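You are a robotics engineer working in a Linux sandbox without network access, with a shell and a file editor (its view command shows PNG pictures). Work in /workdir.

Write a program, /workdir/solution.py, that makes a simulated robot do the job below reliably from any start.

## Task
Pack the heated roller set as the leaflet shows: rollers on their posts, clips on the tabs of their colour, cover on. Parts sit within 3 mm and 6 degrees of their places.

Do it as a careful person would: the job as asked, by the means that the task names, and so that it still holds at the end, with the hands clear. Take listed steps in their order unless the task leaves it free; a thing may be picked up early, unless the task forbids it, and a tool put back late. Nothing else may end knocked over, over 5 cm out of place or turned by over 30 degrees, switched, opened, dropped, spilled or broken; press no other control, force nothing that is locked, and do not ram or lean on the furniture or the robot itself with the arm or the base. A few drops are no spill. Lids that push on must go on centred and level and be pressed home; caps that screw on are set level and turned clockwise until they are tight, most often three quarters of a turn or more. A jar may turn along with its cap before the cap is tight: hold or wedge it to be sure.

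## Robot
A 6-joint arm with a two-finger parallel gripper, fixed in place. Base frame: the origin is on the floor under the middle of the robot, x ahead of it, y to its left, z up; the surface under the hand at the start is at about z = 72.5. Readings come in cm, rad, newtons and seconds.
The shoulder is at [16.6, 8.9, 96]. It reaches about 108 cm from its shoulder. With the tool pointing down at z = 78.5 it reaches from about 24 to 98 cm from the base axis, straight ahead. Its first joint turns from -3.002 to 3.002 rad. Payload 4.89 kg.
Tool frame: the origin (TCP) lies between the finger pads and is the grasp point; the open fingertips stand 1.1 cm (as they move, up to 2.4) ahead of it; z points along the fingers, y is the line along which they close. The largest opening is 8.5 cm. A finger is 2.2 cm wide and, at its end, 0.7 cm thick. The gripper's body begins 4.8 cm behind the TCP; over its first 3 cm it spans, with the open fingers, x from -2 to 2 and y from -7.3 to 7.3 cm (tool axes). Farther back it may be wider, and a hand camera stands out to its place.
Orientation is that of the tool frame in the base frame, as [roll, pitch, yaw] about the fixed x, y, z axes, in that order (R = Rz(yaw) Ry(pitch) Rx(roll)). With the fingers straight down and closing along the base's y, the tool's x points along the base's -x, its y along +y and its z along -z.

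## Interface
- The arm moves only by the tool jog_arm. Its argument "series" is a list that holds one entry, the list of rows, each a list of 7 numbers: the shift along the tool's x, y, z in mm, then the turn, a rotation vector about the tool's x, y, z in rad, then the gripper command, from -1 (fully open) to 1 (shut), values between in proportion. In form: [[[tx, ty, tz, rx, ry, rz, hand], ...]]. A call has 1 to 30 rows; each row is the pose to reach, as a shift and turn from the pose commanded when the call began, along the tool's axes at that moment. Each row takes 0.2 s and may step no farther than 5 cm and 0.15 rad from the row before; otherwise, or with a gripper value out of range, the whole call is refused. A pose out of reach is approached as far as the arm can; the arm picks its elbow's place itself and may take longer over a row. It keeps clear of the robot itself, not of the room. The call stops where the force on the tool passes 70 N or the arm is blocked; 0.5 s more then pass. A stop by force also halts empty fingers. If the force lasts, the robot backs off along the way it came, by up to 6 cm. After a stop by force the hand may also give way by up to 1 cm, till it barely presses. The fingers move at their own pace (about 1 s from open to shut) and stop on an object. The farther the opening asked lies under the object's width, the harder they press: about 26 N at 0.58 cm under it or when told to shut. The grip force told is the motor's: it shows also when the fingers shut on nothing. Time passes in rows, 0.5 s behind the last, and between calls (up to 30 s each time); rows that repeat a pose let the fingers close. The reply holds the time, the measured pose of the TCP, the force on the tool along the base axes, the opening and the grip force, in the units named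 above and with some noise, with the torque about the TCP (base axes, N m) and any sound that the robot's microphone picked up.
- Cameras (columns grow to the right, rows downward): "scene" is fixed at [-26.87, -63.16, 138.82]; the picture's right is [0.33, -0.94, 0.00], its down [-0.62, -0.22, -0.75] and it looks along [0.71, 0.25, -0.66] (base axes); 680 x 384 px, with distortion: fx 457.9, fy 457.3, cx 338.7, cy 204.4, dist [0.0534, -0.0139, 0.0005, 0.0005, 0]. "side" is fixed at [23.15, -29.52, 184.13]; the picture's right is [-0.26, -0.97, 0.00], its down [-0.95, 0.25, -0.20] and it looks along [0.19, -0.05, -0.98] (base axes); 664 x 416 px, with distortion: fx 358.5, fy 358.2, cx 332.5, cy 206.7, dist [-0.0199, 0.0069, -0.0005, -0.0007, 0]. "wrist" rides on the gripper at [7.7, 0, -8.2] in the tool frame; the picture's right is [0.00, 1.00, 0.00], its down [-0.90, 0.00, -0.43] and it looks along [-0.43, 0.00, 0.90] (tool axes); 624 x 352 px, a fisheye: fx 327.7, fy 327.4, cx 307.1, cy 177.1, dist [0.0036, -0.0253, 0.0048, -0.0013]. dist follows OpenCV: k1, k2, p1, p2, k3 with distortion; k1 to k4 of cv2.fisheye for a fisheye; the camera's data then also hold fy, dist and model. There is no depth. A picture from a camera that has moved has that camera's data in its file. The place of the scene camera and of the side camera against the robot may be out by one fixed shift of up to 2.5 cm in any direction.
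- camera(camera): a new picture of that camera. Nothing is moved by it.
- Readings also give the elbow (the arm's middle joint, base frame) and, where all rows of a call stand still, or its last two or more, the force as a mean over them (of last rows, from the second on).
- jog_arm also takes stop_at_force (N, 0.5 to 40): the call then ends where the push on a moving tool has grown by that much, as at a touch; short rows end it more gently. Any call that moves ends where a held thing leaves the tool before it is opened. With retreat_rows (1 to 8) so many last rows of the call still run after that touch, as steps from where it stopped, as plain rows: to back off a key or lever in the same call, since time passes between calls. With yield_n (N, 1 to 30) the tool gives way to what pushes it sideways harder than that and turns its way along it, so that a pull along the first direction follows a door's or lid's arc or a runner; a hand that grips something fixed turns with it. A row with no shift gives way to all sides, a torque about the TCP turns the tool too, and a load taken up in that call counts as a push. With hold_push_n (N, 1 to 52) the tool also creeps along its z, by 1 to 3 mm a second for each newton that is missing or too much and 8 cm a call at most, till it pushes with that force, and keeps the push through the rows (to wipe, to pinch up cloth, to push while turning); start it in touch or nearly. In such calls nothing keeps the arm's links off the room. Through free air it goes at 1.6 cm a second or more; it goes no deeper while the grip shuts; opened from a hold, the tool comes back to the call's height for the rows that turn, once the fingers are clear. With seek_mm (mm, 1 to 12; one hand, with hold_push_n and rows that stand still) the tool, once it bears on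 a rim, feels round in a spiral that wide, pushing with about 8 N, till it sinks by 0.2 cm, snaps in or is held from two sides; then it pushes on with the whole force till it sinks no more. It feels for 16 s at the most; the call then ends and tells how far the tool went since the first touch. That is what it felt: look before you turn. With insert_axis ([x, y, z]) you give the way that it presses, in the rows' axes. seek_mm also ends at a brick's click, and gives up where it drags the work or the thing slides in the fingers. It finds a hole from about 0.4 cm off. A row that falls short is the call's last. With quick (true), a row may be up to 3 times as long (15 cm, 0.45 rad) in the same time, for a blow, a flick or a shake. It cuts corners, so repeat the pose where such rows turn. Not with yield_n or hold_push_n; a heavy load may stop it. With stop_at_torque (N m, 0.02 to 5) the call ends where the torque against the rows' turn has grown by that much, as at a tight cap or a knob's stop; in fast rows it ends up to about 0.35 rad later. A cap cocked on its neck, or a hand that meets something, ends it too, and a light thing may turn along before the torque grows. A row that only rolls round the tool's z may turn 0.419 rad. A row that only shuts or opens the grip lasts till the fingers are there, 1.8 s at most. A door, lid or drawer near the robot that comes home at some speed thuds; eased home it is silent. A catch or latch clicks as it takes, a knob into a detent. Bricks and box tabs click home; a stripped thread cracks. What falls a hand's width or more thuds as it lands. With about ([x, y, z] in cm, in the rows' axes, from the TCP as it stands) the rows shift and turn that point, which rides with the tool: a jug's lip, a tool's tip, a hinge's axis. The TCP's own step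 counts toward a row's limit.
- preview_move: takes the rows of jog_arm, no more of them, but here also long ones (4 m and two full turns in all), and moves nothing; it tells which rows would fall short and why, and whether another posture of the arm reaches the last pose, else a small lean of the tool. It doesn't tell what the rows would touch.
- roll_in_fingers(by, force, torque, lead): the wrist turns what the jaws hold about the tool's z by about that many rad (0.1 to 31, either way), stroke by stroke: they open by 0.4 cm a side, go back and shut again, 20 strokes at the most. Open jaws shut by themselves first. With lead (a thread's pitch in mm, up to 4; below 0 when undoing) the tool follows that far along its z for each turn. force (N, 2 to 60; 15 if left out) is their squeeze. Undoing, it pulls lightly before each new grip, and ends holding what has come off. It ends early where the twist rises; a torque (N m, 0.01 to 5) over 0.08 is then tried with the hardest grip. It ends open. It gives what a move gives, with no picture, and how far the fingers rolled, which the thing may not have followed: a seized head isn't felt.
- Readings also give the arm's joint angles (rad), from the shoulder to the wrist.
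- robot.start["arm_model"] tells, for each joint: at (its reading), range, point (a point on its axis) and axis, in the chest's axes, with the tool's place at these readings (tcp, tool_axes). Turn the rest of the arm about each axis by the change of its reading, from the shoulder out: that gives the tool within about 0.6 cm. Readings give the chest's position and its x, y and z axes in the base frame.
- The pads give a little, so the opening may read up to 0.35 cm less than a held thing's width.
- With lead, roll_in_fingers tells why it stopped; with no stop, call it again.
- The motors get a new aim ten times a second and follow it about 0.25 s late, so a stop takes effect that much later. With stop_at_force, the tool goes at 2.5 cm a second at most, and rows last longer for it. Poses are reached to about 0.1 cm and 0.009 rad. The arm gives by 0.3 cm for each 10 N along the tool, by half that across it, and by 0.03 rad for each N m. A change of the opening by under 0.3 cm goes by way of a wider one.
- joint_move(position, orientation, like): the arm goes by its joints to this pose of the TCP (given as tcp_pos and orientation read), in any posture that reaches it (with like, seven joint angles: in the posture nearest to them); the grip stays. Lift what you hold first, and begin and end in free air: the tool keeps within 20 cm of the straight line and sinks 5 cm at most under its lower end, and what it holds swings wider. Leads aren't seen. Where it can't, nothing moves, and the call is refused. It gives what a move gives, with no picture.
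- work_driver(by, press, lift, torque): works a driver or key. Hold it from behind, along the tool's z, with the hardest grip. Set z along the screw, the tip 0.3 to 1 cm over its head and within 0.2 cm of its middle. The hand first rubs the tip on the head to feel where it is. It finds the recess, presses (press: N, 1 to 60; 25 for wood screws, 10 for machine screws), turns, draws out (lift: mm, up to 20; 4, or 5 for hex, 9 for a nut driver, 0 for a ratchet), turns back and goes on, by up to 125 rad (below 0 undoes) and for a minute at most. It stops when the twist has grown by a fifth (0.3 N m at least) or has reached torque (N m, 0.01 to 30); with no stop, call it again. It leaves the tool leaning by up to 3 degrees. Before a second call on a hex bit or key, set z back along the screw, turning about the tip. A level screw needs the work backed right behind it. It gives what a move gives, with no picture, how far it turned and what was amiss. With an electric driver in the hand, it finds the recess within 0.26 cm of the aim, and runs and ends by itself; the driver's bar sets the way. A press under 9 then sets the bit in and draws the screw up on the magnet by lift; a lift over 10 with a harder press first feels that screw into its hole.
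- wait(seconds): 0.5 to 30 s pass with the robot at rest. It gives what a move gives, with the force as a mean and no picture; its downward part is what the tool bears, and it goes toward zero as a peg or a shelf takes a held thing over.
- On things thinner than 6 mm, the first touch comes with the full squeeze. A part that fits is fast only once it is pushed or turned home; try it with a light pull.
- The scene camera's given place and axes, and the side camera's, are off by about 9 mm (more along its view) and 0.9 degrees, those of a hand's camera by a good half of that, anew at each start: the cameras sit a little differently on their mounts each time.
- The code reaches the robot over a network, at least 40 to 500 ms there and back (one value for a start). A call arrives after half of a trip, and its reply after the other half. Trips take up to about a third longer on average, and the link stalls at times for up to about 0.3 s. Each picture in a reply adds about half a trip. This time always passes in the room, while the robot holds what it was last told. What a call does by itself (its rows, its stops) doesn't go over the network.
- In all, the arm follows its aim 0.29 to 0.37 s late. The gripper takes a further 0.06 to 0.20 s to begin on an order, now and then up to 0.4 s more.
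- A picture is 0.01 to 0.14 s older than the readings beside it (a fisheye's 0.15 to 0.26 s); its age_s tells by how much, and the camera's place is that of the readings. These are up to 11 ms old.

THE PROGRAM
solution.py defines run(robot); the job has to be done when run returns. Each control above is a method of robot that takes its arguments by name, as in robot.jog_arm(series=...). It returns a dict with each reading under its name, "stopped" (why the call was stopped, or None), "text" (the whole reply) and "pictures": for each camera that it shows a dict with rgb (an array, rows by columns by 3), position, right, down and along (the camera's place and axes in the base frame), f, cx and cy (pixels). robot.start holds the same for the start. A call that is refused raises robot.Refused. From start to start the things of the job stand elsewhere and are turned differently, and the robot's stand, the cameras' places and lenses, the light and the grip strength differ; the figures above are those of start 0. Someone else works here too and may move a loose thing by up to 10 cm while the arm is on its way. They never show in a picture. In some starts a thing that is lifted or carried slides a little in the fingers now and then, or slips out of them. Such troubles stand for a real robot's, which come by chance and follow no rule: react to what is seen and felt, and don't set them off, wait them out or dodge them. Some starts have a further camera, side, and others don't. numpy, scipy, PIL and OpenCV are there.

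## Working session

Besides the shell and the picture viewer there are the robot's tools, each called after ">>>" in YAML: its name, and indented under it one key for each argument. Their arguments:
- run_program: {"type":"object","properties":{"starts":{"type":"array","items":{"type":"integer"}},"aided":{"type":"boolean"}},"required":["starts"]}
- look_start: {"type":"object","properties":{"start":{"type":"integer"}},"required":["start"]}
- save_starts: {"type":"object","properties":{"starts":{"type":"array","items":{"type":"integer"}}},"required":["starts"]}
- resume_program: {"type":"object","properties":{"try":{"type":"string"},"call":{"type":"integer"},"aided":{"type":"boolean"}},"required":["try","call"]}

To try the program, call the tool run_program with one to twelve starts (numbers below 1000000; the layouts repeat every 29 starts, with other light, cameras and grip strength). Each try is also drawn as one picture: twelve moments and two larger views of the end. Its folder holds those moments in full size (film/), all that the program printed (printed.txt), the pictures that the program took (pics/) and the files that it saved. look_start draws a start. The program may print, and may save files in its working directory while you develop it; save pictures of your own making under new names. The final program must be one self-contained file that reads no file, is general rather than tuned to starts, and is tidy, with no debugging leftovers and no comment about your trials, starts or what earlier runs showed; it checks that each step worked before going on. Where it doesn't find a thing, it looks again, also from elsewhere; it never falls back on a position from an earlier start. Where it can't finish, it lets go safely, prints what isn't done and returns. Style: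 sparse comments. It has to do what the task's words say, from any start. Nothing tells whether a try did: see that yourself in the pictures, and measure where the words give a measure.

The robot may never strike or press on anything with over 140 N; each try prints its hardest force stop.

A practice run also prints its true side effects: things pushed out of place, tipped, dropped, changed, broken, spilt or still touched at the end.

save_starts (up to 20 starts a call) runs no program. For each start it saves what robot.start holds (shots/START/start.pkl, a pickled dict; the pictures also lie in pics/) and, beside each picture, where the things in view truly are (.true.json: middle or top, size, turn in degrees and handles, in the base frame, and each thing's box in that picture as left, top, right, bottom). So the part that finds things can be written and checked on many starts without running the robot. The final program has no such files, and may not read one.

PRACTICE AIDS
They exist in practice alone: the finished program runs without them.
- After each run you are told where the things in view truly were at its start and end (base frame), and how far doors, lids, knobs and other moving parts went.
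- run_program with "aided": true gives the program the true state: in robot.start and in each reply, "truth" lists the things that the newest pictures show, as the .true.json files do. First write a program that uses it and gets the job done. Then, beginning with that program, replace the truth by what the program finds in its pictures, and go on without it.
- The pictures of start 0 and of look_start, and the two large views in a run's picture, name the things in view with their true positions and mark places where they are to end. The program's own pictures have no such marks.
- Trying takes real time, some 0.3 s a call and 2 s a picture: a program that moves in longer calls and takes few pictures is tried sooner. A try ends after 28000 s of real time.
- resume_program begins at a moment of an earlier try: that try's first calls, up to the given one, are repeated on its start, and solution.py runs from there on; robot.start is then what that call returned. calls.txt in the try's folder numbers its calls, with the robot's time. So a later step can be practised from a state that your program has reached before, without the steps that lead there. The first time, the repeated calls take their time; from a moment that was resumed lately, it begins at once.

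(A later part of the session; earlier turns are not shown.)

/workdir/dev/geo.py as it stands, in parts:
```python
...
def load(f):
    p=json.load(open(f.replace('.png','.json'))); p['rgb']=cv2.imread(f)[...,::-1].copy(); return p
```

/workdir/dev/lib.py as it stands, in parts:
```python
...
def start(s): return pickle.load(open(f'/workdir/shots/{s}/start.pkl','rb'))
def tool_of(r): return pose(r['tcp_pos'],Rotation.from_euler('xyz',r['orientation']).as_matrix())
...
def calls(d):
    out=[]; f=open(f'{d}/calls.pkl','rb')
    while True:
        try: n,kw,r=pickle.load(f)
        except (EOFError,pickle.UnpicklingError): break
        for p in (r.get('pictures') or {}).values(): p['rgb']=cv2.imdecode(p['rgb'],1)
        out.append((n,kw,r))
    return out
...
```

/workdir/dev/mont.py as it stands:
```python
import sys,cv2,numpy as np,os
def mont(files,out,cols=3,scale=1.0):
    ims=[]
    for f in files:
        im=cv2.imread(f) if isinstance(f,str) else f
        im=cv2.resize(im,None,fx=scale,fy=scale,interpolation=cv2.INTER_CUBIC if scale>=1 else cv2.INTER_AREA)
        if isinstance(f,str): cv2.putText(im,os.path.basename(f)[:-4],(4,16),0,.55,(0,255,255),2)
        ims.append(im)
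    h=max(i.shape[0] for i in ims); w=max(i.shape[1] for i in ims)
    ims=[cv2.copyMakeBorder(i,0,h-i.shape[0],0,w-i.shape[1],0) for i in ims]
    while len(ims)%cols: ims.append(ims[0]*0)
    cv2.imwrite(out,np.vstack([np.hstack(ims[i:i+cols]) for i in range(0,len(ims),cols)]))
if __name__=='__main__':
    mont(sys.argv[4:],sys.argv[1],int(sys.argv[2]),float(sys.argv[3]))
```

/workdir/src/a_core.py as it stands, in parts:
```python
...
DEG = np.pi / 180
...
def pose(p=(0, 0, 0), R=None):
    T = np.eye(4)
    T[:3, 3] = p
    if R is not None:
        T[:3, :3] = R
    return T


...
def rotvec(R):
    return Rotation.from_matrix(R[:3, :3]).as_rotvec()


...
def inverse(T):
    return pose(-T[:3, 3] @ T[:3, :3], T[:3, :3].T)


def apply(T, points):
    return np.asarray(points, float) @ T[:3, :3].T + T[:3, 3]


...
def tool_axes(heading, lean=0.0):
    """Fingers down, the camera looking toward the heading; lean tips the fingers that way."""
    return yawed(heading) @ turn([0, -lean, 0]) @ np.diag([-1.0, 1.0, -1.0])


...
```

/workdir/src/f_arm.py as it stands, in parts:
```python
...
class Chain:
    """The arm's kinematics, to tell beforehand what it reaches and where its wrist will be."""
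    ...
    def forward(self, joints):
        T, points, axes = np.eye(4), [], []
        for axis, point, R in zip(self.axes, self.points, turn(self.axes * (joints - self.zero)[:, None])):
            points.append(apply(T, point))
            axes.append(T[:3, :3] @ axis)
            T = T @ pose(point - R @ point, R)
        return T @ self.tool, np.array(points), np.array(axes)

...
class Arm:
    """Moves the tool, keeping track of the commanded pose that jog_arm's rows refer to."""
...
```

```bash
cd /workdir; cat src/e_bench.py; cat dev/x_setup.py dev/lib.py dev/ev.sh dev/shim.py dev/sub.py
```

```text
# ---------------------------------------------------------------- what is where

def calibrate(views, mount, table):
    """The camera's true mount and the table's height, from roller tops seen in several views."""
    for view in views:
        view.remount(mount)
    sightings = [(i, k, view.project(centre)) for i, view in enumerate(views) for k, colour in enumerate(COLOURS)
                 for centre in find_discs(view, colour, table + ROLLER_LENGTH)]
    if len(sightings) < 12:
        return mount, table, False
    shot, colour, pixels = map(np.array, zip(*sightings))
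    tools = np.array([view.tool for view in views])[shot]
    directions = np.array([views[i].rays(pixel) @ views[i].R for i, pixel in zip(shot, pixels)])

    def mounted(x):
        return mount @ pose(x[:3], turn(x[3:6] / 40))

    def spots(x):
        cameras = tools @ mounted(x)
        rays = np.einsum("nij,nj->ni", cameras[:, :3, :3], directions)
        reach = (table + x[6] + ROLLER_LENGTH - cameras[:, 2, 3]) / rays[:, 2]
        return cameras[:, :2, 3] + rays[:, :2] * reach[:, None], 0.01 + 0.0006 * reach / abs(rays[:, 2])

    x = np.zeros(7)
    for limit in (3.5, 2.5, 1.5, 0.8, 0.4):
        at, noise = spots(x)
        distance = cdist(at, at) + 99 * (colour[:, None] != colour)
        nearest = np.array([distance[:, shot == i].min(axis=1) for i in shot]).T
        mutual = (distance == nearest) & (distance == nearest.T) & (shot[:, None] < shot)
        a, b = np.nonzero(mutual & (distance < limit))
        spread = np.hypot(noise[a], noise[b])[:, None]

        def misses(x):
            at = spots(x)[0]
            return np.r_[((at[a] - at[b]) / spread).ravel(), x]

        x, left = minimise(misses, x, 4 * limit, rounds=12)
    return mounted(x), table + x[6], len(a) >= 20 and np.median(abs(left)) < 1


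def resting_poses(thing, tumbled):
    """Ways that a thing can rest on a level: its axes, the height of its middle, and a bonus for the usual one."""
    ways = [(np.eye(3), thing.level, 1 if thing.kind == "roller" else 4, 180, 0.03)]
    if tumbled and thing.kind != "cover":
        ways.append((turn([0, np.pi / 2, 0]), thing.radius, 8, 360, 0.0))
        ways.append((turn([np.pi, 0, 0]), thing.level, ways[0][2], 180, -0.03))
        if thing.kind == "clip":
            ways.append((turn([np.pi / 2, 0, 0]), thing.radius, 8, 360, 0.0))
    return [(yawed(k * span / count * DEG) @ R, height, bonus) for R, height, count, span, bonus in ways
            for k in range(count)]


class Seat:
    def __init__(self, kind, colour, x, y):
        self.kind, self.colour = kind, colour
        self.local = pose((x, y, LEDGE if kind == "cover" else DECK), yawed(np.pi / 2 * (kind == "clip")))
        self.depth = {"clip": TAB_TOP - DECK, "roller": POST_TOP - DECK, "cover": DECK - LEDGE}[kind]

    def peg(self, base):
        T = base @ self.local
        if self.kind == "clip":
            return Solid(T, (0.7, 0.4), 0, self.depth)
        return Solid(T, [POST_RADIUS[self.colour]] * 2, 0, self.depth, POST_RADIUS[self.colour])


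class Bench:
    """The table and everything on it, kept up to date from each picture."""

    def __init__(self, base, outline, leaflet):
        self.base, self.outline, self.table = base, outline, base[2, 3]
        self.leaflet = Solid(leaflet @ pose((0, LEAFLET_DEPTH / 2, 0)), (LEAFLET_HALF + 0.3, LEAFLET_DEPTH / 2 + 0.2),
                             0, LEAFLET_HEIGHT, slope=LEAFLET_SLOPE)
        self.seats = ([Seat("clip", c, TAB_X, y) for c in COLOURS for y in TAB_Y[c]]
                      + [Seat("roller", c, x, POST_Y[c]) for c in COLOURS for x in POST_X[::-1]]
                      + [Seat("cover", "pink", 0, 0)])
        self.things = [Thing(seat.kind, seat.colour) for seat in self.seats]
        self.held, self.failed = None, []
        sides = sorted(zip(outline, np.roll(outline, 1, axis=0)), key=lambda ends: np.linalg.norm(sum(ends)))
        self.walls = []
        for middle in ((a + b) / 2 for a, b in sides[1:]):
            out = unit(middle - outline.mean(axis=0))
            self.walls.append(Solid(pose((*(middle + 51 * out), 0), yawed(bearing(out))), (50, 150), 0, 250))

    def standing(self):
        return [thing for thing in self.things if thing.T is not None and thing is not self.held]

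    def missing(self):
        return [thing for thing in self.things if thing.lost and thing is not self.held]

    def fallen(self, thing):
        """Whether a thing does anything but stand level on the table."""
        return thing.T[2, 2] < np.cos(1 * DEG) or abs(thing.T[2, 3] - self.table) > 0.3

    def body(self):
        return [Solid(self.base, BODY_HALF, 0, LEDGE), Solid(self.base, DECK_HALF, LEDGE, DECK)]

    def free_seats(self, thing):
        taken = [other.seat for other in self.things if other is not thing]
        return [s for s in self.seats if (s.kind, s.colour) == (thing.kind, thing.colour) and s not in taken]

    def solids(self, without=()):
        taken = [thing.seat for thing in self.things]
        pegs = [seat.peg(self.base) for seat in self.seats[:-1] if seat not in taken]
        loose = [solid for thing in self.standing() if thing not in without for solid in thing.solids()]
        return self.body() + [self.leaflet] + self.walls + pegs + loose

    def move_base(self, base):
        for thing in self.standing():
            if thing.seat:
                thing.T = base @ inverse(self.base) @ thing.T
        self.base = base

    def tabs(self, colour):
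        return [seat.peg(self.base) for seat in self.seats if seat.kind == "clip" and seat.colour == colour]

    def coloured(self, colour, without=None):
        """Known solids that show this colour."""
        return self.tabs(colour) + [thing.solids()[-1] for thing in self.standing()
                                    if thing.colour == colour and thing is not without and not thing.lost]

    def patch(self, view, thing, middle, radius=None):
        """A patch round middle, without what may hide the thing there or be mistaken for it."""
        size = {"clip": 2.2, "roller": 3.6, "cover": 3.3}[thing.kind]
        line = sight(middle, view.p)[1:]
        others = [other.solids()[-1] for other in self.standing() if other is not thing and not other.lost]
        fixed = [seat.peg(self.base) for seat in self.seats[:-1]] + [self.leaflet] + self.body()
        hiding = [solid for solid in others + fixed if middle[2] < solid.top
                  and solid.gap(line).min() < min(size, solid.gap(middle))]
        return Patch(view, thing.colour, middle, radius or size + 0.8, [solid.corners() for solid in hiding],
                     [solid.corners() for solid in self.coloured(thing.colour, thing) if solid.gap(middle) > 0])

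    def supports(self, view, pixel, thing, height, tumbled):
        """The points that the pixel may show, that far over the table, the deck, the rollers or the cover."""
        cover, deck = self.things[-1], self.body()[1]
        lowest = view.on_level(pixel, self.table + height)

        def beside(solid, point):
            return solid.gap(np.r_[point[:2], solid.top - 0.1])

        if thing.kind == "cover":
            points = [view.on_level(pixel, self.table + height + lift) for lift in (3, 5, 7.5, DECK + ROLLER_LENGTH)]
            return [lowest] + [point for point in points if tumbled and beside(deck, point) < 14]
        raised = [deck] + (cover.solids()[:1] if cover in self.standing() else [])
        points = [view.on_level(pixel, solid.top + height) for solid in raised]
        points = [point for point, solid in zip(points, raised) if beside(solid, point) < 0]
        return points if points and beside(deck, lowest) < 0 else [lowest] + points

    def identify(self, thing, views, pixel, tumbled):
        """Resting poses that explain what the first view shows at the pixel, the best first, with their scores."""
        fits, ways = [], resting_poses(thing, tumbled)
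        for height in {way[1] for way in ways}:
            for middle in self.supports(views[0], pixel, thing, height, tumbled):
                patches = [self.patch(view, thing, middle, 4.6) for view in views]
                for R, _, bonus in (way for way in ways if way[1] == height):
                    score, T = fit_outline(thing, patches, pose(middle - R[:, 2] * thing.level, R), (0, 1, 5))
                    fits.append((score + bonus, T))
        return sorted(fits, key=lambda fit: -fit[0])

    def wanted(self, colour, kind=None):
        return [thing for thing in self.missing() if thing.colour == colour and kind in (None, thing.kind)]

    def found(self, colour, kind, T, view):
        thing = min(self.wanted(colour, kind), key=lambda t: 999 if t.T is None else apart(t.T, T))
        thing.T, thing.lost, thing.seat = T, False, None
        thing.range = np.linalg.norm(thing.middle - view.p)
        log("found", thing, T[:3, 3], T[:3, 2])

    def vacant(self, point):
        """Whether an unknown thing can have its middle there."""
        taken = [self.leaflet] + self.body() + [thing.solids()[-1] for thing in self.standing() if not thing.lost]
        return inside(self.outline, point) > -1 and all(solid.gap(point) > 0.3 for solid in taken)

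    def discover_rollers(self, view, colour):
        for centre in find_discs(view, colour, self.table + ROLLER_LENGTH) if self.wanted(colour, "roller") else []:
            known = any(solid.gap(sight(centre, view.p)).min() < 0 for solid in self.coloured(colour))
            if self.wanted(colour, "roller") and self.vacant(centre - 3 * UP) and not known:
                self.found(colour, "roller", pose(centre - UP * ROLLER_LENGTH), view)

    def discover_blobs(self, view, colour, tumbled):
        tried = np.zeros_like(view.open)
        while self.wanted(colour):
            grow = 2 + int(120 / (view.p[2] - self.table))
            known = view.paint([solid.corners() for solid in self.coloured(colour) + [self.leaflet]], grow)
            unexplained = (view.colour[colour] > 0.6) & (known + tried == 0) & (view.open > 0)
            count, labels, stats, centres = cv2.connectedComponentsWithStats(unexplained.astype(np.uint8))
            points = view.on_level(centres, self.table + 1.7)
            ranges = np.linalg.norm(points - view.p, axis=1)
            areas = stats[:, cv2.CC_STAT_AREA] * (ranges / view.focal[0]) ** 2
            blobs = [k for k in range(1, count) if areas[k] > 1.2 and ranges[k] < 1.6 * (view.p[2] - self.table)
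                     and inside(self.outline, points[k]) > -6 and view.sees(points[k] + 2 * ring(8)).all()]
            if not blobs:
                return
            k = max(blobs, key=lambda k: areas[k])
            tried[labels == k] = 1
            trials = [Thing(kind, colour) for kind in ("clip", "roller", "cover") if self.wanted(colour, kind)]
            score, T, trial = max(((*self.identify(trial, [view], centres[k], tumbled)[0], trial) for trial in trials),
                                  key=lambda fit: fit[0])
            trial.T = T
            log("blob", trial, round(score, 2), T[:3, 3], T[:3, 2])
            if trial.kind == "roller" and trial.upright and not trial.find_top(view):
                continue
            if score > (0.75 if tumbled else 0.86) and self.vacant(trial.middle):
                self.found(colour, trial.kind, trial.T, view)

    def showing(self, thing, view):
        """How much of a thing the picture could show, and how much of that has its colour."""
        patch = self.patch(view, thing, thing.middle)
        whole = patch.drawn(thing, thing.T)
        drawn = whole * patch.usable
        cover = self.things[-1]
        veiled = (thing is not cover and cover in self.standing()
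                  and cover.solids()[0].gap(sight(thing.middle, view.p)[3:]).min() < 1.0)
        share = drawn.sum() / whole.sum() * view.sees(thing.middle)[0] * (not veiled)
        return patch, share, drawn @ patch.seen / (drawn @ drawn + 1e-6)

    def confirm(self, thing, view):
        """Checks a thing against a picture that shows it, and follows it if it has shifted."""
        distance, before = np.linalg.norm(thing.middle - view.p), thing.T
        steepness = unit(view.p - thing.middle)[2]
        if steepness < 0.6 or not view.sees(thing.middle + 1.5 * ring(8)).any():
            return
        refit, has_disc = distance < 0.75 * thing.range, thing.kind == "roller" and thing.upright
        if has_disc and thing.find_top(view):
            if refit or apart(thing.T, before) > 0.3:
                thing.range = distance
            else:
                thing.T = before
            return
        patch, share, there = self.showing(thing, view)
        if share < 0.6:
            return
        if has_disc and steepness > 0.87 and view.sees(apply(thing.T, 1.8 * ring(8) + UP * ROLLER_LENGTH)).all():
            thing.lost = True
        elif refit or there < 0.7:
            score, T = fit_outline(thing, [patch], thing.T, (0, 1, 5))
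            if score > 0.82:
                thing.T, thing.range = T, distance
            thing.lost = score <= 0.82 and there < 0.5
        if thing.lost: log("lost", thing, thing.T[:3, 3], round(there, 2))

    def refresh(self, *views, tumbled=True):
        for view in views:
            for thing in self.standing():
                if not thing.lost and not thing.seat:
                    self.confirm(thing, view)
            for colour in COLOURS:
                self.discover_rollers(view, colour)
        for view, colour in itertools.product(views, COLOURS):
            self.discover_blobs(view, colour, tumbled)

    def examine(self, thing, views):
        """Works out afresh, from close pictures, just how a thing rests. False if that takes more pictures."""
        if thing.kind == "roller" and thing.upright and thing.find_top(views[0]):
            return True
        views = (views + [view for view, middle in thing.views if np.linalg.norm(middle - thing.middle) < 0.6])[:4]
        pixel = views[0].project(thing.middle)

        def refit(start, freedoms, bonus):
            patches = [self.patch(view, thing, apply(start, UP * thing.level), 4.6) for view in views]
            score, T = fit_outline(thing, patches, start, freedoms)
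            return score + bonus, T

        fits = self.identify(thing, views, pixel, False) if thing.upright else []
        if thing.views and self.fallen(thing):
            fits.append(refit(thing.T, (0, 1, 5), 0.01))
        if max([score for score, _ in fits], default=0) < 0.96:
            fits += self.identify(thing, views, pixel, True)
        fits.sort(key=lambda fit: -fit[0])
        if len(views) > 1 and fits[0][0] < 0.98:
            fits += [refit(T, range(6), -0.02) for _, T in fits[:6]]
        score, T = max(fits, key=lambda fit: fit[0])
        habit, thing.T = thing.T[:3, 2], T
        thing.lost, thing.range = score < 0.85, np.linalg.norm(thing.middle - views[0].p)
        if thing.kind == "roller":
            thing.orient(views, habit)
        thing.views = [] if thing.lost else [(view, thing.middle) for view in views]
        log("examine", thing, round(score, 3), thing.T[:3, 3], thing.T[:3, 2], len(views))
        return thing.lost or len(views) > 1 or score > 0.96 and not self.fallen(thing)

    def sits(self, thing, seat, view, slack=1.0):
        """Whether the picture shows the thing sitting squarely on that seat; None if it cannot tell."""
        place, kept = self.base @ seat.local, thing.T
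        thing.T = place
        patch, share, there = self.showing(thing, view)
        if thing.kind == "roller":
            shown, T = thing.find_top(view), thing.T
            absent = view.sees(apply(place, 1.8 * ring(8) + UP * ROLLER_LENGTH)).all()
        else:
            score, T = fit_outline(thing, [patch], place, (0, 1, 5))
            shown, absent = score > 0.85 and share > 0.5, score < 0.75 and share > 0.6
        thing.T, off = kept, inverse(place) @ T
        log("sits", thing, shown, absent, round(share, 2), off[:2, 3], round(bearing(off[:, 0]) / DEG, 1))
        if not shown:
            return False if absent else None
        limit = 0.28 if thing.kind == "roller" else 0.24
        return bool(np.linalg.norm(off[:2, 3]) < limit * slack and abs(bearing(off[:, 0])) < 5.5 * DEG * slack)

    def shows_base(self, view):
        """Whether the picture bears out the base's place."""
        base, sides = fit_base(self.base, [view])
        log("base", (inverse(self.base) @ base)[:2, 3], round(self.base_shift(base), 2), sides)
        return spans_corner(sides, 8) and self.base_shift(base) < 0.35

    def follow_base(self, view):
        """Follows the base if the picture shows it shifted. True if it shows it where it was."""
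        base, sides = fit_base(self.base, [view])
        shifted_away = spans_corner(sides, 10) and self.base_shift(base) > 0.35
        if shifted_away:
            log("BASE MOVED", self.base_shift(base), sides)
            self.move_base(base)
        return sides.sum() > 10 and not shifted_away

    def base_shift(self, base):
        corners = self.body()[1].corners()
        return np.linalg.norm(apply(base @ inverse(self.base), corners) - corners, axis=1).max()


_choose = Job.choose
def _points(th, T):
    x = th.radius
    return apply(T, skin((-x, x), (-x, x), (0, 2 * th.level), 0.4) if th.kind == 'clip' else np.vstack([cylinder(x, z, z + 0.3) for z in np.arange(0, 5.8, 0.3)]))

def _target(job, th, sp, where, rng):
    B = job.bench
    if where.startswith('deck'):
        return apply(B.base, (*(rng.uniform(-1, 1, 2) * (DECK_HALF - 1.5)), DECK)), None
    if where == 'oncover':
        c = B.things[-1]
        return apply(c.T, (*(rng.uniform(-1, 1, 2) * (COVER_HALF - 3.5)), COVER_HEIGHT)), None
    near = {'base': B.body()[0], 'leaflet': B.leaflet, 'cover': B.things[-1].solids()[0]}.get(where)
    if where == 'others':
        o = [t for t in B.standing() if not t.seat and t is not th and t.kind == 'roller']
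        near = o[rng.integers(len(o))].solids()[0] if o else B.body()[0]
    while True:
        p = apply(B.base, (*rng.uniform(-65, 65, 2), 0))
        e = inside(B.outline, p)
        if e > 4 and (e < 7 and np.linalg.norm(p[:2]) < 92 if near is None else 0 < near.gap(p + UP) < 4):
            return p, near

def _set_up(job, th, where, rng):
    B, arm = job.bench, job.arm
    if th.kind == 'cover':
        if not job.pick(th): return
        sp = job.space()
        for _ in range(50):
            T = B.base @ pose((rng.uniform(-4, 4), rng.choice([-1, 1]) * rng.uniform(2.5, 4), DECK + 6), yawed(rng.choice([0, np.pi]) + rng.choice([-1, 1]) * rng.uniform(0.1, 0.5)))
            tool = T @ inverse(job.held)
            if sp.reaches(tool) and sp.reaches(shifted(tool, 5 * UP)) and B.leaflet.gap(th.solids(T)[0].corners()).min() > 1: break
        option = Option(0, tool, job.span + 1, job.span)
    else:
        sp = job.space(th); lying = where != 'deckup'
        G = [g for g in sp.grasps(th, arm.aim) if abs((th.T[:3, 1] @ g.tool[:3, 1])) > 0.9 or th.kind == 'roller']
        G = [g for g in G if (41 < abs(lean_for(th.T[:3, 2] @ g.tool[:3, :3])) / DEG < 50 if lying else abs(lean_for(th.T[:3, 2] @ g.tool[:3, :3])) < 0.01)]
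        rng.shuffle(G)
        hs = hand_shape(round(G[0].opening, 1), round(G[0].closed, 1))
        G = [g._replace(tool=g.tool @ pose(-0.7 * UP)) for g in G]
        G = list(itertools.islice((g for g in G if sp.hand_room(g.tool, hs) > 0.4 and sp.reaches(g.tool) and sp.reaches(shifted(g.tool, 13 * UP))), 8))
        if not G: return log('SETUP no grasp')
        hs = hand_shape(round(G[0].closed + 0.6, 1), round(G[0].closed, 1)); option = None
        for k in range(3000):
            g = G[k % len(G)]; held = inverse(g.tool) @ th.T
            if th.kind == 'roller': held = held @ pose(R=yawed(bearing(held[1]) - np.pi / 2))
            up = min((held[:3, 0], -held[:3, 0]), key=lambda u: abs(lean_for(u))) if lying else held[:3, 2]
            p, near = _target(job, th, sp, where, rng)
            R = tool_axes(rng.uniform(0, 6.3), lean_for(up))
            tool = pose(p + UP * (th.radius if lying else th.level) - R @ apply(held, UP * th.level), R)
            P = _points(th, tool @ held)
            if near is not None and near.gap(P).min() > 0.9: continue
            if min(s.gap(P[P[:, 2] > p[2] + 0.25]).min() for s in sp.solids) < 0.15: continue
            lift = next((l for l in (0, 0.3, 0.6) if sp.hand_room(shifted(tool, l * UP), hs) > 0.05), None)
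            if lift is not None and sp.reaches(tool) and sp.reaches(shifted(tool, 12 * UP)):
                option = Option(0, shifted(tool, lift * UP), g.closed + 0.6, g.closed); break
        if option is None: return log('SETUP no target', where)
        rel = inverse(pose(th.T[:3, 3])) @ g.tool
        job.plan_grasp = lambda t, *w: g._replace(tool=pose(t.T[:3, 3]) @ rel)
        ok = job.pick(th)
        del job.plan_grasp
        if not ok: return log('SETUP no pick')
    hover = shifted(option.tool, UP * (4 if th.kind == 'cover' else max(B.table + 14.5 - (option.tool @ job.held)[2, 3], 5)))
    if not job.travel(hover):
        log('SETUP no travel')
        return job.holding() and job.place(th, False)
    arm.move(hover, option.tool, stride=0.5, stop_at_force=4)
    if not job.holding(): return
    arm.grip(option.opening)
    T = arm.tool @ job.held
    log('SETUP', where, th, apply(T, UP * th.level), T[:3, 2], 'in base', apply(inverse(B.base) @ T, UP * th.level))
    arm.move(shifted(arm.aim, 14 * UP))
    th.T, th.lost, B.held = pose(apply(B.base, (*rng.uniform(-12, 12, 2), 12))), True, None

def _choose_set_up(job):
    th = _choose(job)
    if not hasattr(job, 'stages'):
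        job.rng = np.random.default_rng(int(abs(job.mount[0, 3]) * 1e4) % 100000); job.stages = [2, 7, 11, 16, 18]
    n = sum(bool(t.seat) for t in job.bench.things)
    if th is not None and job.stages and n >= job.stages[0] and not job.bench.fallen(th):
        job.stages.pop(0)
        _set_up(job, th, 'askew' if th.kind == 'cover' else job.rng.choice(['deck', 'deck', 'deck', 'deckup', 'base', 'leaflet', 'cover', 'oncover', 'others', 'edge']), job.rng)
        return None
    return th
Job.choose = _choose_set_up
import glob,pickle,sys,time,os
os.environ['OPENBLAS_NUM_THREADS']='1'
sys.path.insert(0,'/workdir/dev')
from mont import mont
for _f in sorted(glob.glob('/workdir/src/*.py')): exec(compile(open(_f).read(),_f,'exec'))
np.set_printoptions(precision=2,suppress=True,linewidth=170)
def start(s): return pickle.load(open(f'/workdir/shots/{s}/start.pkl','rb'))
def tool_of(r): return pose(r['tcp_pos'],Rotation.from_euler('xyz',r['orientation']).as_matrix())
def cam_of(p): return pose(p['position'],Rotation.from_matrix(np.array([p['right'],p['down'],p['along']]).T).as_matrix())
def draw(im,view,P,col=(0,255,255),k=1):
    for u in view.project(P).reshape(-1,2):
        if np.all(abs(u)<3000): cv2.circle(im,tuple(np.round((u*k+(k-1)/2)*8).astype(int)),6,col,-1,cv2.LINE_AA,3)
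def rect(h,z,n=30):
    t=np.linspace(-1,1,n); o=np.ones(n)
    return np.vstack([np.c_[a*h[0],b*h[1],o*z] for a,b in ((t,o),(t,-o),(o,t),(-o,t))])
def calls(d):
    out=[]; f=open(f'{d}/calls.pkl','rb')
    while True:
        try: n,kw,r=pickle.load(f)
        except (EOFError,pickle.UnpicklingError): break
        for p in (r.get('pictures') or {}).values(): p['rgb']=cv2.imdecode(p['rgb'],1)
        out.append((n,kw,r))
    return out
def shots_of(C):
    last=C[0][2]; out=[]
    for n,kw,r in C[1:]:
        if 'tcp_pos' in r: last=r
        if n=='camera' and 'wrist' in r['pictures']: out.append((r['pictures']['wrist'],tool_of(last),last['gripper_width']))
    return out
import json
COL={'large':'purple','medium':'pink','small':'teal'}
def truth(s): return json.load(open(f'/workdir/shots/{s%29}/pics/000_side.true.json'))['things']
def overlay(view,bench,k=1):
    im=cv2.resize(view.rgb[...,::-1],None,fx=k,fy=k,interpolation=cv2.INTER_CUBIC)
    for t in bench.standing():
        for P in ([apply(t.T,p) for p in PIECES[t.kind]] if t.kind!='roller' else [t.solids()[0].corners()])+([t.solids()[0].corners()] if t.kind=='cover' else []):
            if ((P-view.p)@view.R[:,2]).min()>1:
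                h=cv2.convexHull(np.round((view.project(P)*k+(k-1)/2)*8).astype('i4')); cv2.polylines(im,[h],True,(0,0,255) if t.lost else (0,255,255),1,cv2.LINE_AA,3)
    draw(im,view,apply(bench.base,rect(DECK_HALF,DECK)),(0,255,0),k)
    return im
def log(*a): print(*a)
def surveyed(s):
    C=calls(f'/workdir/runs/006_start{s}'); S=C[0][2]; M=inverse(tool_of(S))@cam_of(S['pictures']['wrist'])
    sh=shots_of(C); tint=table_tint(sh[0][0]['rgb']); V=[View(p,T,w,M,tint) for p,T,w in sh]
    b=find_base(V[:1],V[0].on_level(V[0].middle,72.5),72.5)
    M2,z,ok=calibrate(V,M,72.5)
    for v in V: v.remount(M2)
    b=find_base(V,b[:3,3],z)
    o=find_table(V,b); B=Bench(b,o,find_leaflet(V,b,o)); B.refresh(*V,tumbled=False)
    return S,B,Chain(S),V
def keep(*a): pass
def _rich(o,memo):
    if isinstance(o,list): return [_rich(x,memo) for x in o]
    if isinstance(o,dict) and '__class' in o:
        if id(o) not in memo:
            memo[id(o)]=n=object.__new__(globals()[o['__class']])
            n.__dict__.update({k:_rich(v,memo) for k,v in o.items() if k!='__class'})
        return memo[id(o)]
    return o
def kept(d,tag=None):
    f=open(f'{d}/kept.pkl','rb'); out=[]
    while True:
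        try: t,n,s=pickle.load(f)
        except EOFError: return out
        if tag in (None,t): s['bench']=_rich(s['bench'],{}); s['bench'].__dict__.setdefault('failed',[]); out.append((t,n,s))
def view_at(C,i,s):
    while C[i][0]!='camera': i+=1
    r=next(c[2] for c in C[i::-1] if 'tcp_pos' in c[2])
    return View(C[i][2]['pictures']['wrist'],tool_of(r),r['gripper_width'],s['mount'],s['tint'])
def show_patch(p,th,T,k=4):
    im=np.repeat((p.seen*255).astype('u1')[:,None],3,1); im[~p.usable]=im[~p.usable]//2+np.array((110,0,0),'u1'); im[p.doubtful&p.usable,0]//=3; im[p.doubtful&p.usable,1]|=60
    im=cv2.resize(im.reshape(56,56,3),None,fx=k,fy=k,interpolation=cv2.INTER_LINEAR); d=cv2.resize(th.outline(p,T).reshape(56,56),None,fx=k,fy=k); im[abs(d)<.15]=(0,0,255); return im
def rgb_patch(v,p,k=4):
    pts=p.eye+np.c_[p.grid/p.focal,np.ones(len(p.grid))]@p.R.T
    im=np.dstack([v.sample(v.rgb[...,c].astype('f4'),pts).reshape(56,56) for c in (2,1,0)]).astype('u1')
    return cv2.resize(im,None,fx=k,fy=k,interpolation=cv2.INTER_CUBIC)
for d in "$@"; do echo "== $d $(cat $d/printed.txt | head -c 300)"; grep -E "SETUP|BASE MOVED|RECHECK [0-9]*\.[3-9]|SLID|SLIPPED|MISSED|SEEK|NOT SEATED|BLOCKED|AUDIT|stopped|no route|place .* False|lost|search" $d/log.txt | cut -c1-170; done


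import pickle as _pk, time as _tm
class _Logged:
    def __init__(s, robot):
        s._r = robot; s.n = 0; s.t = 0; s.start = robot.start; s.Refused = robot.Refused; s._f = open('calls.pkl', 'wb')
        _pk.dump(('start', {}, s._slim(robot.start)), s._f)
    def _slim(s, r):
        r = dict(r)
        if r.get('pictures'):
            r['pictures'] = {k: {**p, 'rgb': cv2.imencode('.png', p['rgb'])[1]} for k, p in r['pictures'].items()}
        return r
    def __getattr__(s, name):
        def call(**kw):
            if s.n > 900: raise RuntimeError('call cap')
            r = getattr(s._r, name)(**kw)
            s.n += 1; s.t = r.get('time_s', s.t)
            snd = [l for l in r['text'].split('\n') if 'sound' in l or 'thud' in l]
            if snd or (r.get('stopped') and 'as much as was asked' not in r['stopped']): log('  stopped:', r.get('stopped'), snd)
            _pk.dump((name, kw, s._slim(r)), s._f); s._f.flush()
            return r
        return call
np.set_printoptions(precision=2, suppress=True, linewidth=200)
_R = [None]
def log(*a):
    with open('log.txt', 'a') as f: print('%3d %4.0f %4.0f' % (_R[0].n, _R[0].t, _tm.time() - _T0), *a, file=f)
_T0 = _tm.time()
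def _plain(o, memo):
    if isinstance(o, (list, tuple)): return [_plain(x, memo) for x in o]
    if isinstance(o, (Bench, Thing, Seat, Solid)):
        if id(o) not in memo:
            memo[id(o)] = d = {'__class': type(o).__name__}
            d.update({k: _plain(v, memo) if k != 'views' else [] for k, v in o.__dict__.items()})
        return memo[id(o)]
    return o
def keep(tag, job):
    with open('kept.pkl', 'ab') as f: _pk.dump((tag, _R[0].n, dict(bench=_plain(job.bench, {}), held=job.held, mount=job.mount, tint=job.tint, aim=job.arm.aim)), f)
_run = run
def run(robot):
    _R[0] = _Logged(robot)
    _run(_R[0])
def sub(p,a,b):
    p='/workdir/src/'+p; s=open(p).read(); assert s.count(a)==1,(p,a,s.count(a)); open(p,'w').write(s.replace(a,b))
def between(p,a,b,new):
    p='/workdir/src/'+p; s=open(p).read(); i=s.index(a); j=s.index(b,i) if b else len(s); open(p,'w').write(s[:i]+new+s[j:])
```

```bash
cd /workdir/dev; cat > q20.py <<'E'
from lib import *
import collections
rows=[];bad=[]
for d in sorted(glob.glob('/workdir/runs/01[1-5]_start*')):
    if not os.path.exists(d+'/calls.pkl'): continue
    f=open(d+'/calls.pkl','rb'); i=-1
    while True:
        try: n,kw,r=pickle.load(f)
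        except Exception: break
        i+=1
        if 'joint angles' in r:
            b="robot's body" in r['text']
            rows.append((*r['joint angles'],b))
            if b: bad.append((d[-11:],i,np.round(r['joint angles'],2),np.round(r['tcp_pos'],1),r['elbow'],[l for l in r['text'].split('\n') if "body" in l][0][:260]))
A=np.array(rows); np.save('joints.npy',A)
ok=A[A[:,-1]==0]
print(len(A),'pct',np.percentile(ok[:,:7],[0,0.1,1,50,99,99.9,100],axis=0))
seen=collections.Counter()
for b in bad:
    seen[b[0]]+=1
    if seen[b[0]]<=2: print(*b)
print(seen)
S=start(0); print({k:np.round(v,2).tolist() for k,v in S['arm_model'].items()})
E
python q20.py
```

```text
9507 pct [[-1.99 -0.39  0.    0.26  0.8   0.72 -2.96]
 [-1.91 -0.24  0.    0.3   0.9   0.74 -2.75]
 [-1.8   0.02  0.    0.44  1.12  0.85 -2.51]
 [-1.01  0.6   0.    1.61  2.2   1.57 -0.53]
 [ 0.14  1.28  0.    2.49  3.36  2.24  1.92]
 [ 0.25  1.41  0.    2.77  3.95  2.41  2.6 ]
 [ 0.3   1.47  0.    2.78  4.04  2.55  2.81]]
014_start77 290 [-1.05  0.75  0.    2.76  4.24  1.43 -0.15] [ 39.6 -24.7  79.1] [21.34, -24.43, 127.02] out of reach, approached as far as the arm can: row 5 (row 5: the arm would meet the robot's body; short by 0.6 cm and 0.0 rad)
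014_start77 301 [-1.04  0.77  0.    2.75  4.25  1.43 -0.15] [ 39.7 -24.7  78.8] [21.77, -25.27, 126.46] out of reach, approached as far as the arm can: row 6 (row 6: the arm would meet the robot's body; short by 1.2 cm and 0.0 rad)
015_start12 107 [-1.99  0.64  0.    1.59  2.24  1.08 -1.54] [  1.4 -70.9  84.6] [-3.87, -23.5, 130.15] out of reach, approached as far as the arm can: row 8 (row 8: the arm would meet the robot's body; short by 2.6 cm and 0.087 rad)
015_start12 108 [-1.99  0.64  0.    1.59  2.24  1.08 -1.54] [  1.4 -70.9  84.6] [-3.83, -23.32, 129.78] out of reach, approached as far as the arm can: row 3 (row 3: the arm would meet the robot's body; short by 0.1 cm and 0.122 rad)
015_start27 50 [-1.93  0.5   0.    1.73  2.    0.92 -1.93] [ 12.1 -63.1  88.5] [-0.59, -19.22, 133.26] out of reach, approached as far as the arm can: row 4 (row 4: the arm would meet the robot's body; short by 1.5 cm and 0.052 rad)
015_start27 51 [-1.93  0.49  0.    1.74  2.03  0.92 -1.9 ] [ 12.1 -63.1  88.5] [-0.19, -18.75, 133.42] out of reach, approached as far as the arm can: row 3 (row 3: the arm would meet the robot's body; short by 0.2 cm and 0.07 rad)
Counter({'015_start12': 73, '014_start77': 8, '015_start27': 2})Traceback (most recent call last):
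  File "/workdir/dev/q20.py", line 23, in <module>
    S=start(0); print({k:np.round(v,2).tolist() for k,v in S['arm_model'].items()})
                         ~~~~~~~~^^^^^
    return _wrapfunc(a, 'round', decimals=decimals, out=out)
    return _wrapit(obj, method, *args, **kwds)
    result = getattr(arr, method)(*args, **kwds)
numpy._core._exceptions._UFuncOutputCastingError: Cannot cast ufunc 'multiply' output from dtype('float64') to dtype('bool') with casting rule 'same_kind'
```

```bash
cd /workdir/dev; cat > q21.py <<'E'
from lib import *
S=start(0); print({k:v for k,v in S['arm_model'].items()})
A=np.load('joints.npy')
print('ok readings with q1<-1.85'); B=A[(A[:,0]<-1.85)&(A[:,7]==0)]; print(np.unique(np.round(B,1),axis=0))
for d,idx in (('015_start12',range(100,112)),('015_start27',range(44,56))):
    C=calls('/workdir/runs/'+d); print(d, C[0][2]['chest position'], C[0][2]['pictures']['scene']['position'])
    for i in idx:
        n,kw,r=C[i]
        if 'tcp_pos' in r: print(i,n,len(kw['series'][0]) if 'series' in kw else '',np.round(r['joint angles'],2),r['tcp_pos'],tool_of(r)[:3,2],tool_of(r)[:3,0],r['gripper_width'],'BODY' if "robot's body" in r['text'] else '')
E
python q21.py; ls /workdir/runs/015_start12/film | head -20
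```

```text
{'at': [-0.87232, 0.19111, 0.0, 1.59331, 1.78442, 1.5708, -0.87214], 'range': [[-2.96706, 2.96706], [-1.65806, 1.95477], [0.0, 0.0], [0.03491, 2.86234], [-1.15192, 4.76475], [-2.96706, 2.96706], [-3.05433, 3.05433]], 'point': [[6.0, 0.0, 0.0], [16.57, 8.87, 0.0], [16.57, 8.87, 0.0], [11.73, -5.73, 41.73], [36.36, -35.07, 33.41], [46.09, -26.9, 33.41], [52.52, -34.56, 23.41]], 'axis': [[0.0, 0.0, 1.0], [0.7658, 0.6431, 0.0], [0.0, 0.0, 0.0], [0.7658, 0.6431, 0.0], [-0.7658, -0.6431, 0.0], [-0.6431, 0.7658, 0.0], [0.0001, 0.0001, -1.0]], 'slides': [False, False, False, False, False, False, False], 'tcp': [52.52, -34.56, 9.21], 'tool_axes': [[-1.0, 0.0002, -0.0001], [0.0002, 1.0, 0.0001], [0.0001, 0.0001, -1.0]]}
ok readings with q1<-1.85
[[-2.   0.7  0.   1.6  2.2  1.1 -1.6  0. ]
 [-2.   0.8  0.   1.6  2.4  1.1 -1.6  0. ]
 [-1.9  0.   0.   1.8  1.8  1.6 -1.9  0. ]
 [-1.9  0.1  0.   1.6  1.8  1.6 -1.9  0. ]
 [-1.9  0.1  0.   1.9  1.9  1.6 -1.9  0. ]
 [-1.9  0.2  0.   1.7  1.9  1.6 -1.9  0. ]
 [-1.9  0.3  0.   1.5  1.7  1.6 -1.9  0. ]
 [-1.9  0.3  0.   1.6  1.9  1.6 -1.9  0. ]
 [-1.9  0.5  0.   1.8  2.8  1.  -0.9  0. ]
 [-1.9  0.5  0.   1.9  2.8  1.  -0.9  0. ]
 [-1.9  0.6  0.   1.8  2.8  1.1 -0.9  0. ]
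 [-1.9  0.6  0.   1.9  2.3  0.8 -1.8  0. ]
 [-1.9  0.7  0.   1.5  2.1  1.5 -1.6  0. ]
 [-1.9  0.7  0.   1.5  2.1  1.5 -1.5  0. ]
 [-1.9  0.7  0.   1.5  2.2  1.5 -1.5  0. ]
 [-1.9  0.7  0.   1.9  2.4  0.8 -1.8  0. ]
 [-1.9  0.8  0.   1.5  2.3  1.5 -1.5  0. ]
 [-1.9  0.8  0.   1.9  3.1  1.  -0.9  0. ]
 [-1.9  0.9  0.   1.3  2.2  1.6 -1.2  0. ]]
015_start12 [-0.01, 0.0, 96.0] [-39.15 -58.22 144.87]
101 jog_arm 18 [-1.7   0.76  0.    1.27  1.97  1.51 -2.44] [10.88, -74.11, 84.29] [ 0.06  0.06 -1.  ] [-0.74 -0.67 -0.09] 8.49 
103 jog_arm 22 [-1.86  0.64  0.    1.83  2.82  1.06 -0.94] [11.32, -70.6, 82.76] [ 0.39 -0.42 -0.82] [-0.55  0.6  -0.57] 3.2 
105 jog_arm 10 [-1.82  0.77  0.    1.78  2.83  1.17 -0.94] [11.44, -70.68, 75.5] [ 0.32 -0.35 -0.88] [-0.6   0.65 -0.47] 2.52 
106 jog_arm 1 [-1.82  0.77  0.    1.78  2.83  1.17 -0.94] [11.44, -70.68, 75.49] [ 0.32 -0.35 -0.88] [-0.6   0.65 -0.47] 1.78 
107 jog_arm 11 [-1.99  0.64  0.    1.59  2.24  1.08 -1.54] [1.43, -70.88, 84.63] [ 0.43 -0.2  -0.88] [-0.8   0.38 -0.47] 1.78 BODY
108 jog_arm 24 [-1.99  0.64  0.    1.59  2.24  1.08 -1.54] [1.44, -70.87, 84.65] [ 0.43 -0.2  -0.88] [-0.8   0.38 -0.47] 1.78 BODY
109 jog_arm 6 [-1.99  0.66  0.    1.57  2.2   1.08 -1.65] [1.79, -70.72, 83.74] [ 0.44 -0.17 -0.88] [-0.83  0.3  -0.47] 1.78 
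111 jog_arm 20 [-1.98  0.79  0.    1.6   2.36  1.09 -1.65] [1.89, -70.77, 75.51] [ 0.44 -0.17 -0.88] [-0.83  0.3  -0.47] 1.78 
015_start27 [-0.01, -0.02, 95.99] [-27.06 -61.58 158.18]
44 jog_arm 27 [-0.19  0.62  0.    1.97  2.88  2.28 -2.  ] [64.54, -13.87, 82.7] [ 0.09 -0.68 -0.72] [ 0.09 -0.72  0.69] 3.19 
45 jog_arm 6 [-0.08  0.68  0.    2.04  3.22  2.29 -2.27] [65.86, -7.39, 82.37] [ 0.31 -0.69 -0.66] [ 0.27 -0.6   0.75] 3.19 
47 jog_arm 9 [-0.08  0.83  0.    2.02  3.36  2.29 -2.27] [65.68, -7.42, 76.07] [ 0.31 -0.69 -0.66] [ 0.27 -0.6   0.75] 3.19 
48 jog_arm 1 [-0.08  0.83  0.    2.02  3.36  2.29 -2.27] [65.67, -7.42, 76.06] [ 0.31 -0.69 -0.66] [ 0.27 -0.6   0.75] 1.81 
49 jog_arm 29 [-1.78  0.39  0.    1.84  2.02  1.11 -2.  ] [18.58, -56.46, 88.08] [ 0.47  0.08 -0.88] [-0.87 -0.15 -0.48] 1.81 
50 jog_arm 7 [-1.93  0.5   0.    1.73  2.    0.92 -1.93] [12.11, -63.13, 88.51] [ 0.63 -0.05 -0.77] [-0.77  0.06 -0.63] 1.81 BODY
51 jog_arm 29 [-1.93  0.49  0.    1.74  2.03  0.92 -1.9 ] [12.11, -63.11, 88.51] [ 0.62 -0.06 -0.78] [-0.77  0.08 -0.63] 1.81 BODY
52 jog_arm 18 [-1.31  0.88  0.    1.22  1.82  2.39 -1.18] [20.62, -69.99, 84.29] [-0.75 -0.   -0.66] [-0.66 -0.    0.75] 1.81 
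54 jog_arm 20 [-1.31  1.    0.    1.24  1.95  2.39 -1.18] [20.61, -70.07, 76.04] [-0.75 -0.   -0.66] [-0.66 -0.    0.75] 1.81 
55 jog_arm 1 [-1.31  1.    0.    1.24  1.95  2.39 -1.18] [20.61, -70.06, 76.05] [-0.75 -0.   -0.66] [-0.66 -0.    0.75] 2.83 
00_0s.png
01_35s.png
02_73s.png
03_98s.png
04_137s.png
05_179s.png
06_220s.png
07_280s.png
08_347s.png
09_438s.png
10_552s.png
11_669s.png
```

```bash
cd /workdir/dev; cat > q22.py <<'E'
from lib import *
C=calls('/workdir/runs/015_start12'); ch=Chain(C[0][2])
for d,idx in (('015_start12',(107,108,109,111)),('015_start27',(49,50,51)),('014_start77',(290,301))):
    C=calls('/workdir/runs/'+d); ch=Chain(C[0][2])
    for i in idx:
        r=C[i][2]; q=np.delete(r['joint angles'],2); T,P,A=ch.forward(q)
        print(d,i,'points',np.round(P[2:],0).tolist(),'cam',np.round(apply(T,(7.7,0,-8.2)),0))
print(C[290][2]['text'])
C=calls('/workdir/runs/015_start12')
print([ (i,np.round(c[2]['joint angles'],2).tolist()) for i,c in enumerate(C) if "robot's body" in c[2]['text']][::6])
E
python q22.py
```

```text
015_start12 107 points [[-4.0, -24.0, 130.0], [-16.0, -52.0, 106.0], [-5.0, -57.0, 106.0], [-5.0, -68.0, 97.0]] cam [ -8. -66.  88.]
015_start12 108 points [[-4.0, -24.0, 130.0], [-16.0, -52.0, 106.0], [-5.0, -57.0, 106.0], [-5.0, -68.0, 97.0]] cam [ -8. -66.  88.]
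015_start12 109 points [[-4.0, -24.0, 129.0], [-17.0, -52.0, 105.0], [-5.0, -58.0, 105.0], [-5.0, -68.0, 96.0]] cam [ -8. -67.  87.]
015_start12 111 points [[-6.0, -28.0, 126.0], [-16.0, -53.0, 97.0], [-5.0, -58.0, 97.0], [-4.0, -68.0, 88.0]] cam [ -8. -67.  79.]
015_start27 49 points [[3.0, -16.0, 135.0], [-3.0, -46.0, 111.0], [9.0, -49.0, 111.0], [12.0, -58.0, 101.0]] cam [  8. -58.  92.]
015_start27 50 points [[-1.0, -19.0, 133.0], [-12.0, -48.0, 109.0], [0.0, -53.0, 109.0], [3.0, -62.0, 99.0]] cam [  1. -62.  90.]
015_start27 51 points [[-0.0, -19.0, 133.0], [-11.0, -48.0, 109.0], [0.0, -52.0, 109.0], [3.0, -62.0, 100.0]] cam [  1. -62.  90.]
014_start77 290 points [[21.0, -25.0, 127.0], [14.0, -13.0, 90.0], [25.0, -6.0, 90.0], [33.0, -18.0, 90.0]] cam [ 32. -16.  80.]
014_start77 301 points [[22.0, -25.0, 127.0], [14.0, -13.0, 90.0], [25.0, -6.0, 90.0], [33.0, -18.0, 89.0]] cam [ 32. -16.  80.]
time_s: 782.9
tcp_pos: [39.59, -24.69, 79.09]
orientation: [3.14, 0.733, 2.3]
contact_force: [1.2, -0.4, 0.7]
moment: [-0.04, 0.0, -0.02]
gripper_width: 3.74
grasp_force: 0.2
joint angles: [-1.047, 0.754, 0.0, 2.759, 4.238, 1.433, -0.154]
elbow: [21.34, -24.43, 127.02]
out of reach, approached as far as the arm can: row 5 (row 5: the arm would meet the robot's body; short by 0.6 cm and 0.0 rad)
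joints allow a turn about the tool's z of: [3.142, -2.793]
chest position: [-0.0, 0.01, 96.01]
chest axes: [[1.0, 0.0, 0.0], [0.0, 1.0, 0.0], [0.0, 0.0, 1.0]]
[(107, [-1.99, 0.64, 0.0, 1.59, 2.24, 1.08, -1.54]), (128, [-2.02, 0.68, 0.0, 1.58, 2.2, 1.0, -1.68]), (134, [-2.02, 0.68, 0.0, 1.58, 2.2, 1.0, -1.68]), (140, [-2.02, 0.68, 0.0, 1.58, 2.2, 1.0, -1.68]), (146, [-2.02, 0.68, 0.0, 1.58, 2.2, 1.0, -1.68]), (152, [-2.02, 0.68, 0.0, 1.58, 2.2, 1.0, -1.68]), (158, [-2.02, 0.68, 0.0, 1.58, 2.2, 1.0, -1.68]), (164, [-2.02, 0.68, 0.0, 1.58, 2.2, 1.0, -1.68]), (170, [-2.02, 0.68, 0.0, 1.58, 2.2, 1.0, -1.68]), (176, [-2.01, 0.68, 0.0, 1.57, 2.2, 1.0, -1.68]), (182, [-2.01, 0.68, 0.0, 1.57, 2.2, 1.0, -1.68]), (188, [-2.01, 0.68, 0.0, 1.58, 2.21, 1.0, -1.67]), (194, [-2.01, 0.68, 0.0, 1.58, 2.21, 1.0, -1.67])]
```

View /workdir/runs/015_start12/film/07_280s.png

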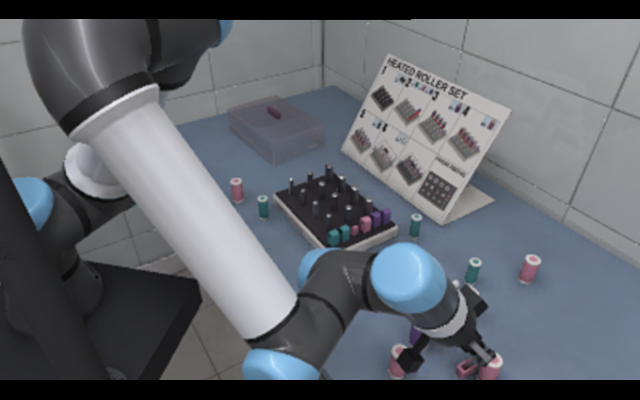

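```bash
cd /workdir; cat > dev/x_preview.py <<'E'

def run(robot):
    import pickle
    arm = Arm(robot); out = []
    def preview(poses):
        back = inverse(arm.aim)
        rows = [[float(x) for x in (*(10 * (back @ T)[:3, 3]), *rotvec(back @ T), -1)] for T in poses]
        return robot.preview_move(series=[rows])
    first = True
    for z in (78, 90, 105):
        for r in (45, 55, 65, 75, 85):
            for lean in (0, 0.5):
                path = []
                for az in np.arange(-70, -135, -2.5) * DEG:
                    path.append(pose((r * np.cos(az), r * np.sin(az), z), tool_axes(az + np.pi / 2, lean)))
                rep = preview(path)
                if first: print({k: v for k, v in rep.items() if k != 'pictures'}); first = False
                out.append((z, r, lean, path, rep['text']))
    pickle.dump((out, robot.start['pictures']['scene']['position'], robot.start['pictures'].get('side', {}).get('position')), open('prev.pkl', 'wb'))
E
sh dev/build.sh dev/x_preview.py; cat dev/build.sh
```

```text
cd /workdir; cat src/*.py $1 dev/shim.py > solution.py; python -m pyflakes solution.py 2>/dev/null; python -c "import ast;ast.parse(open('solution.py').read())"
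```

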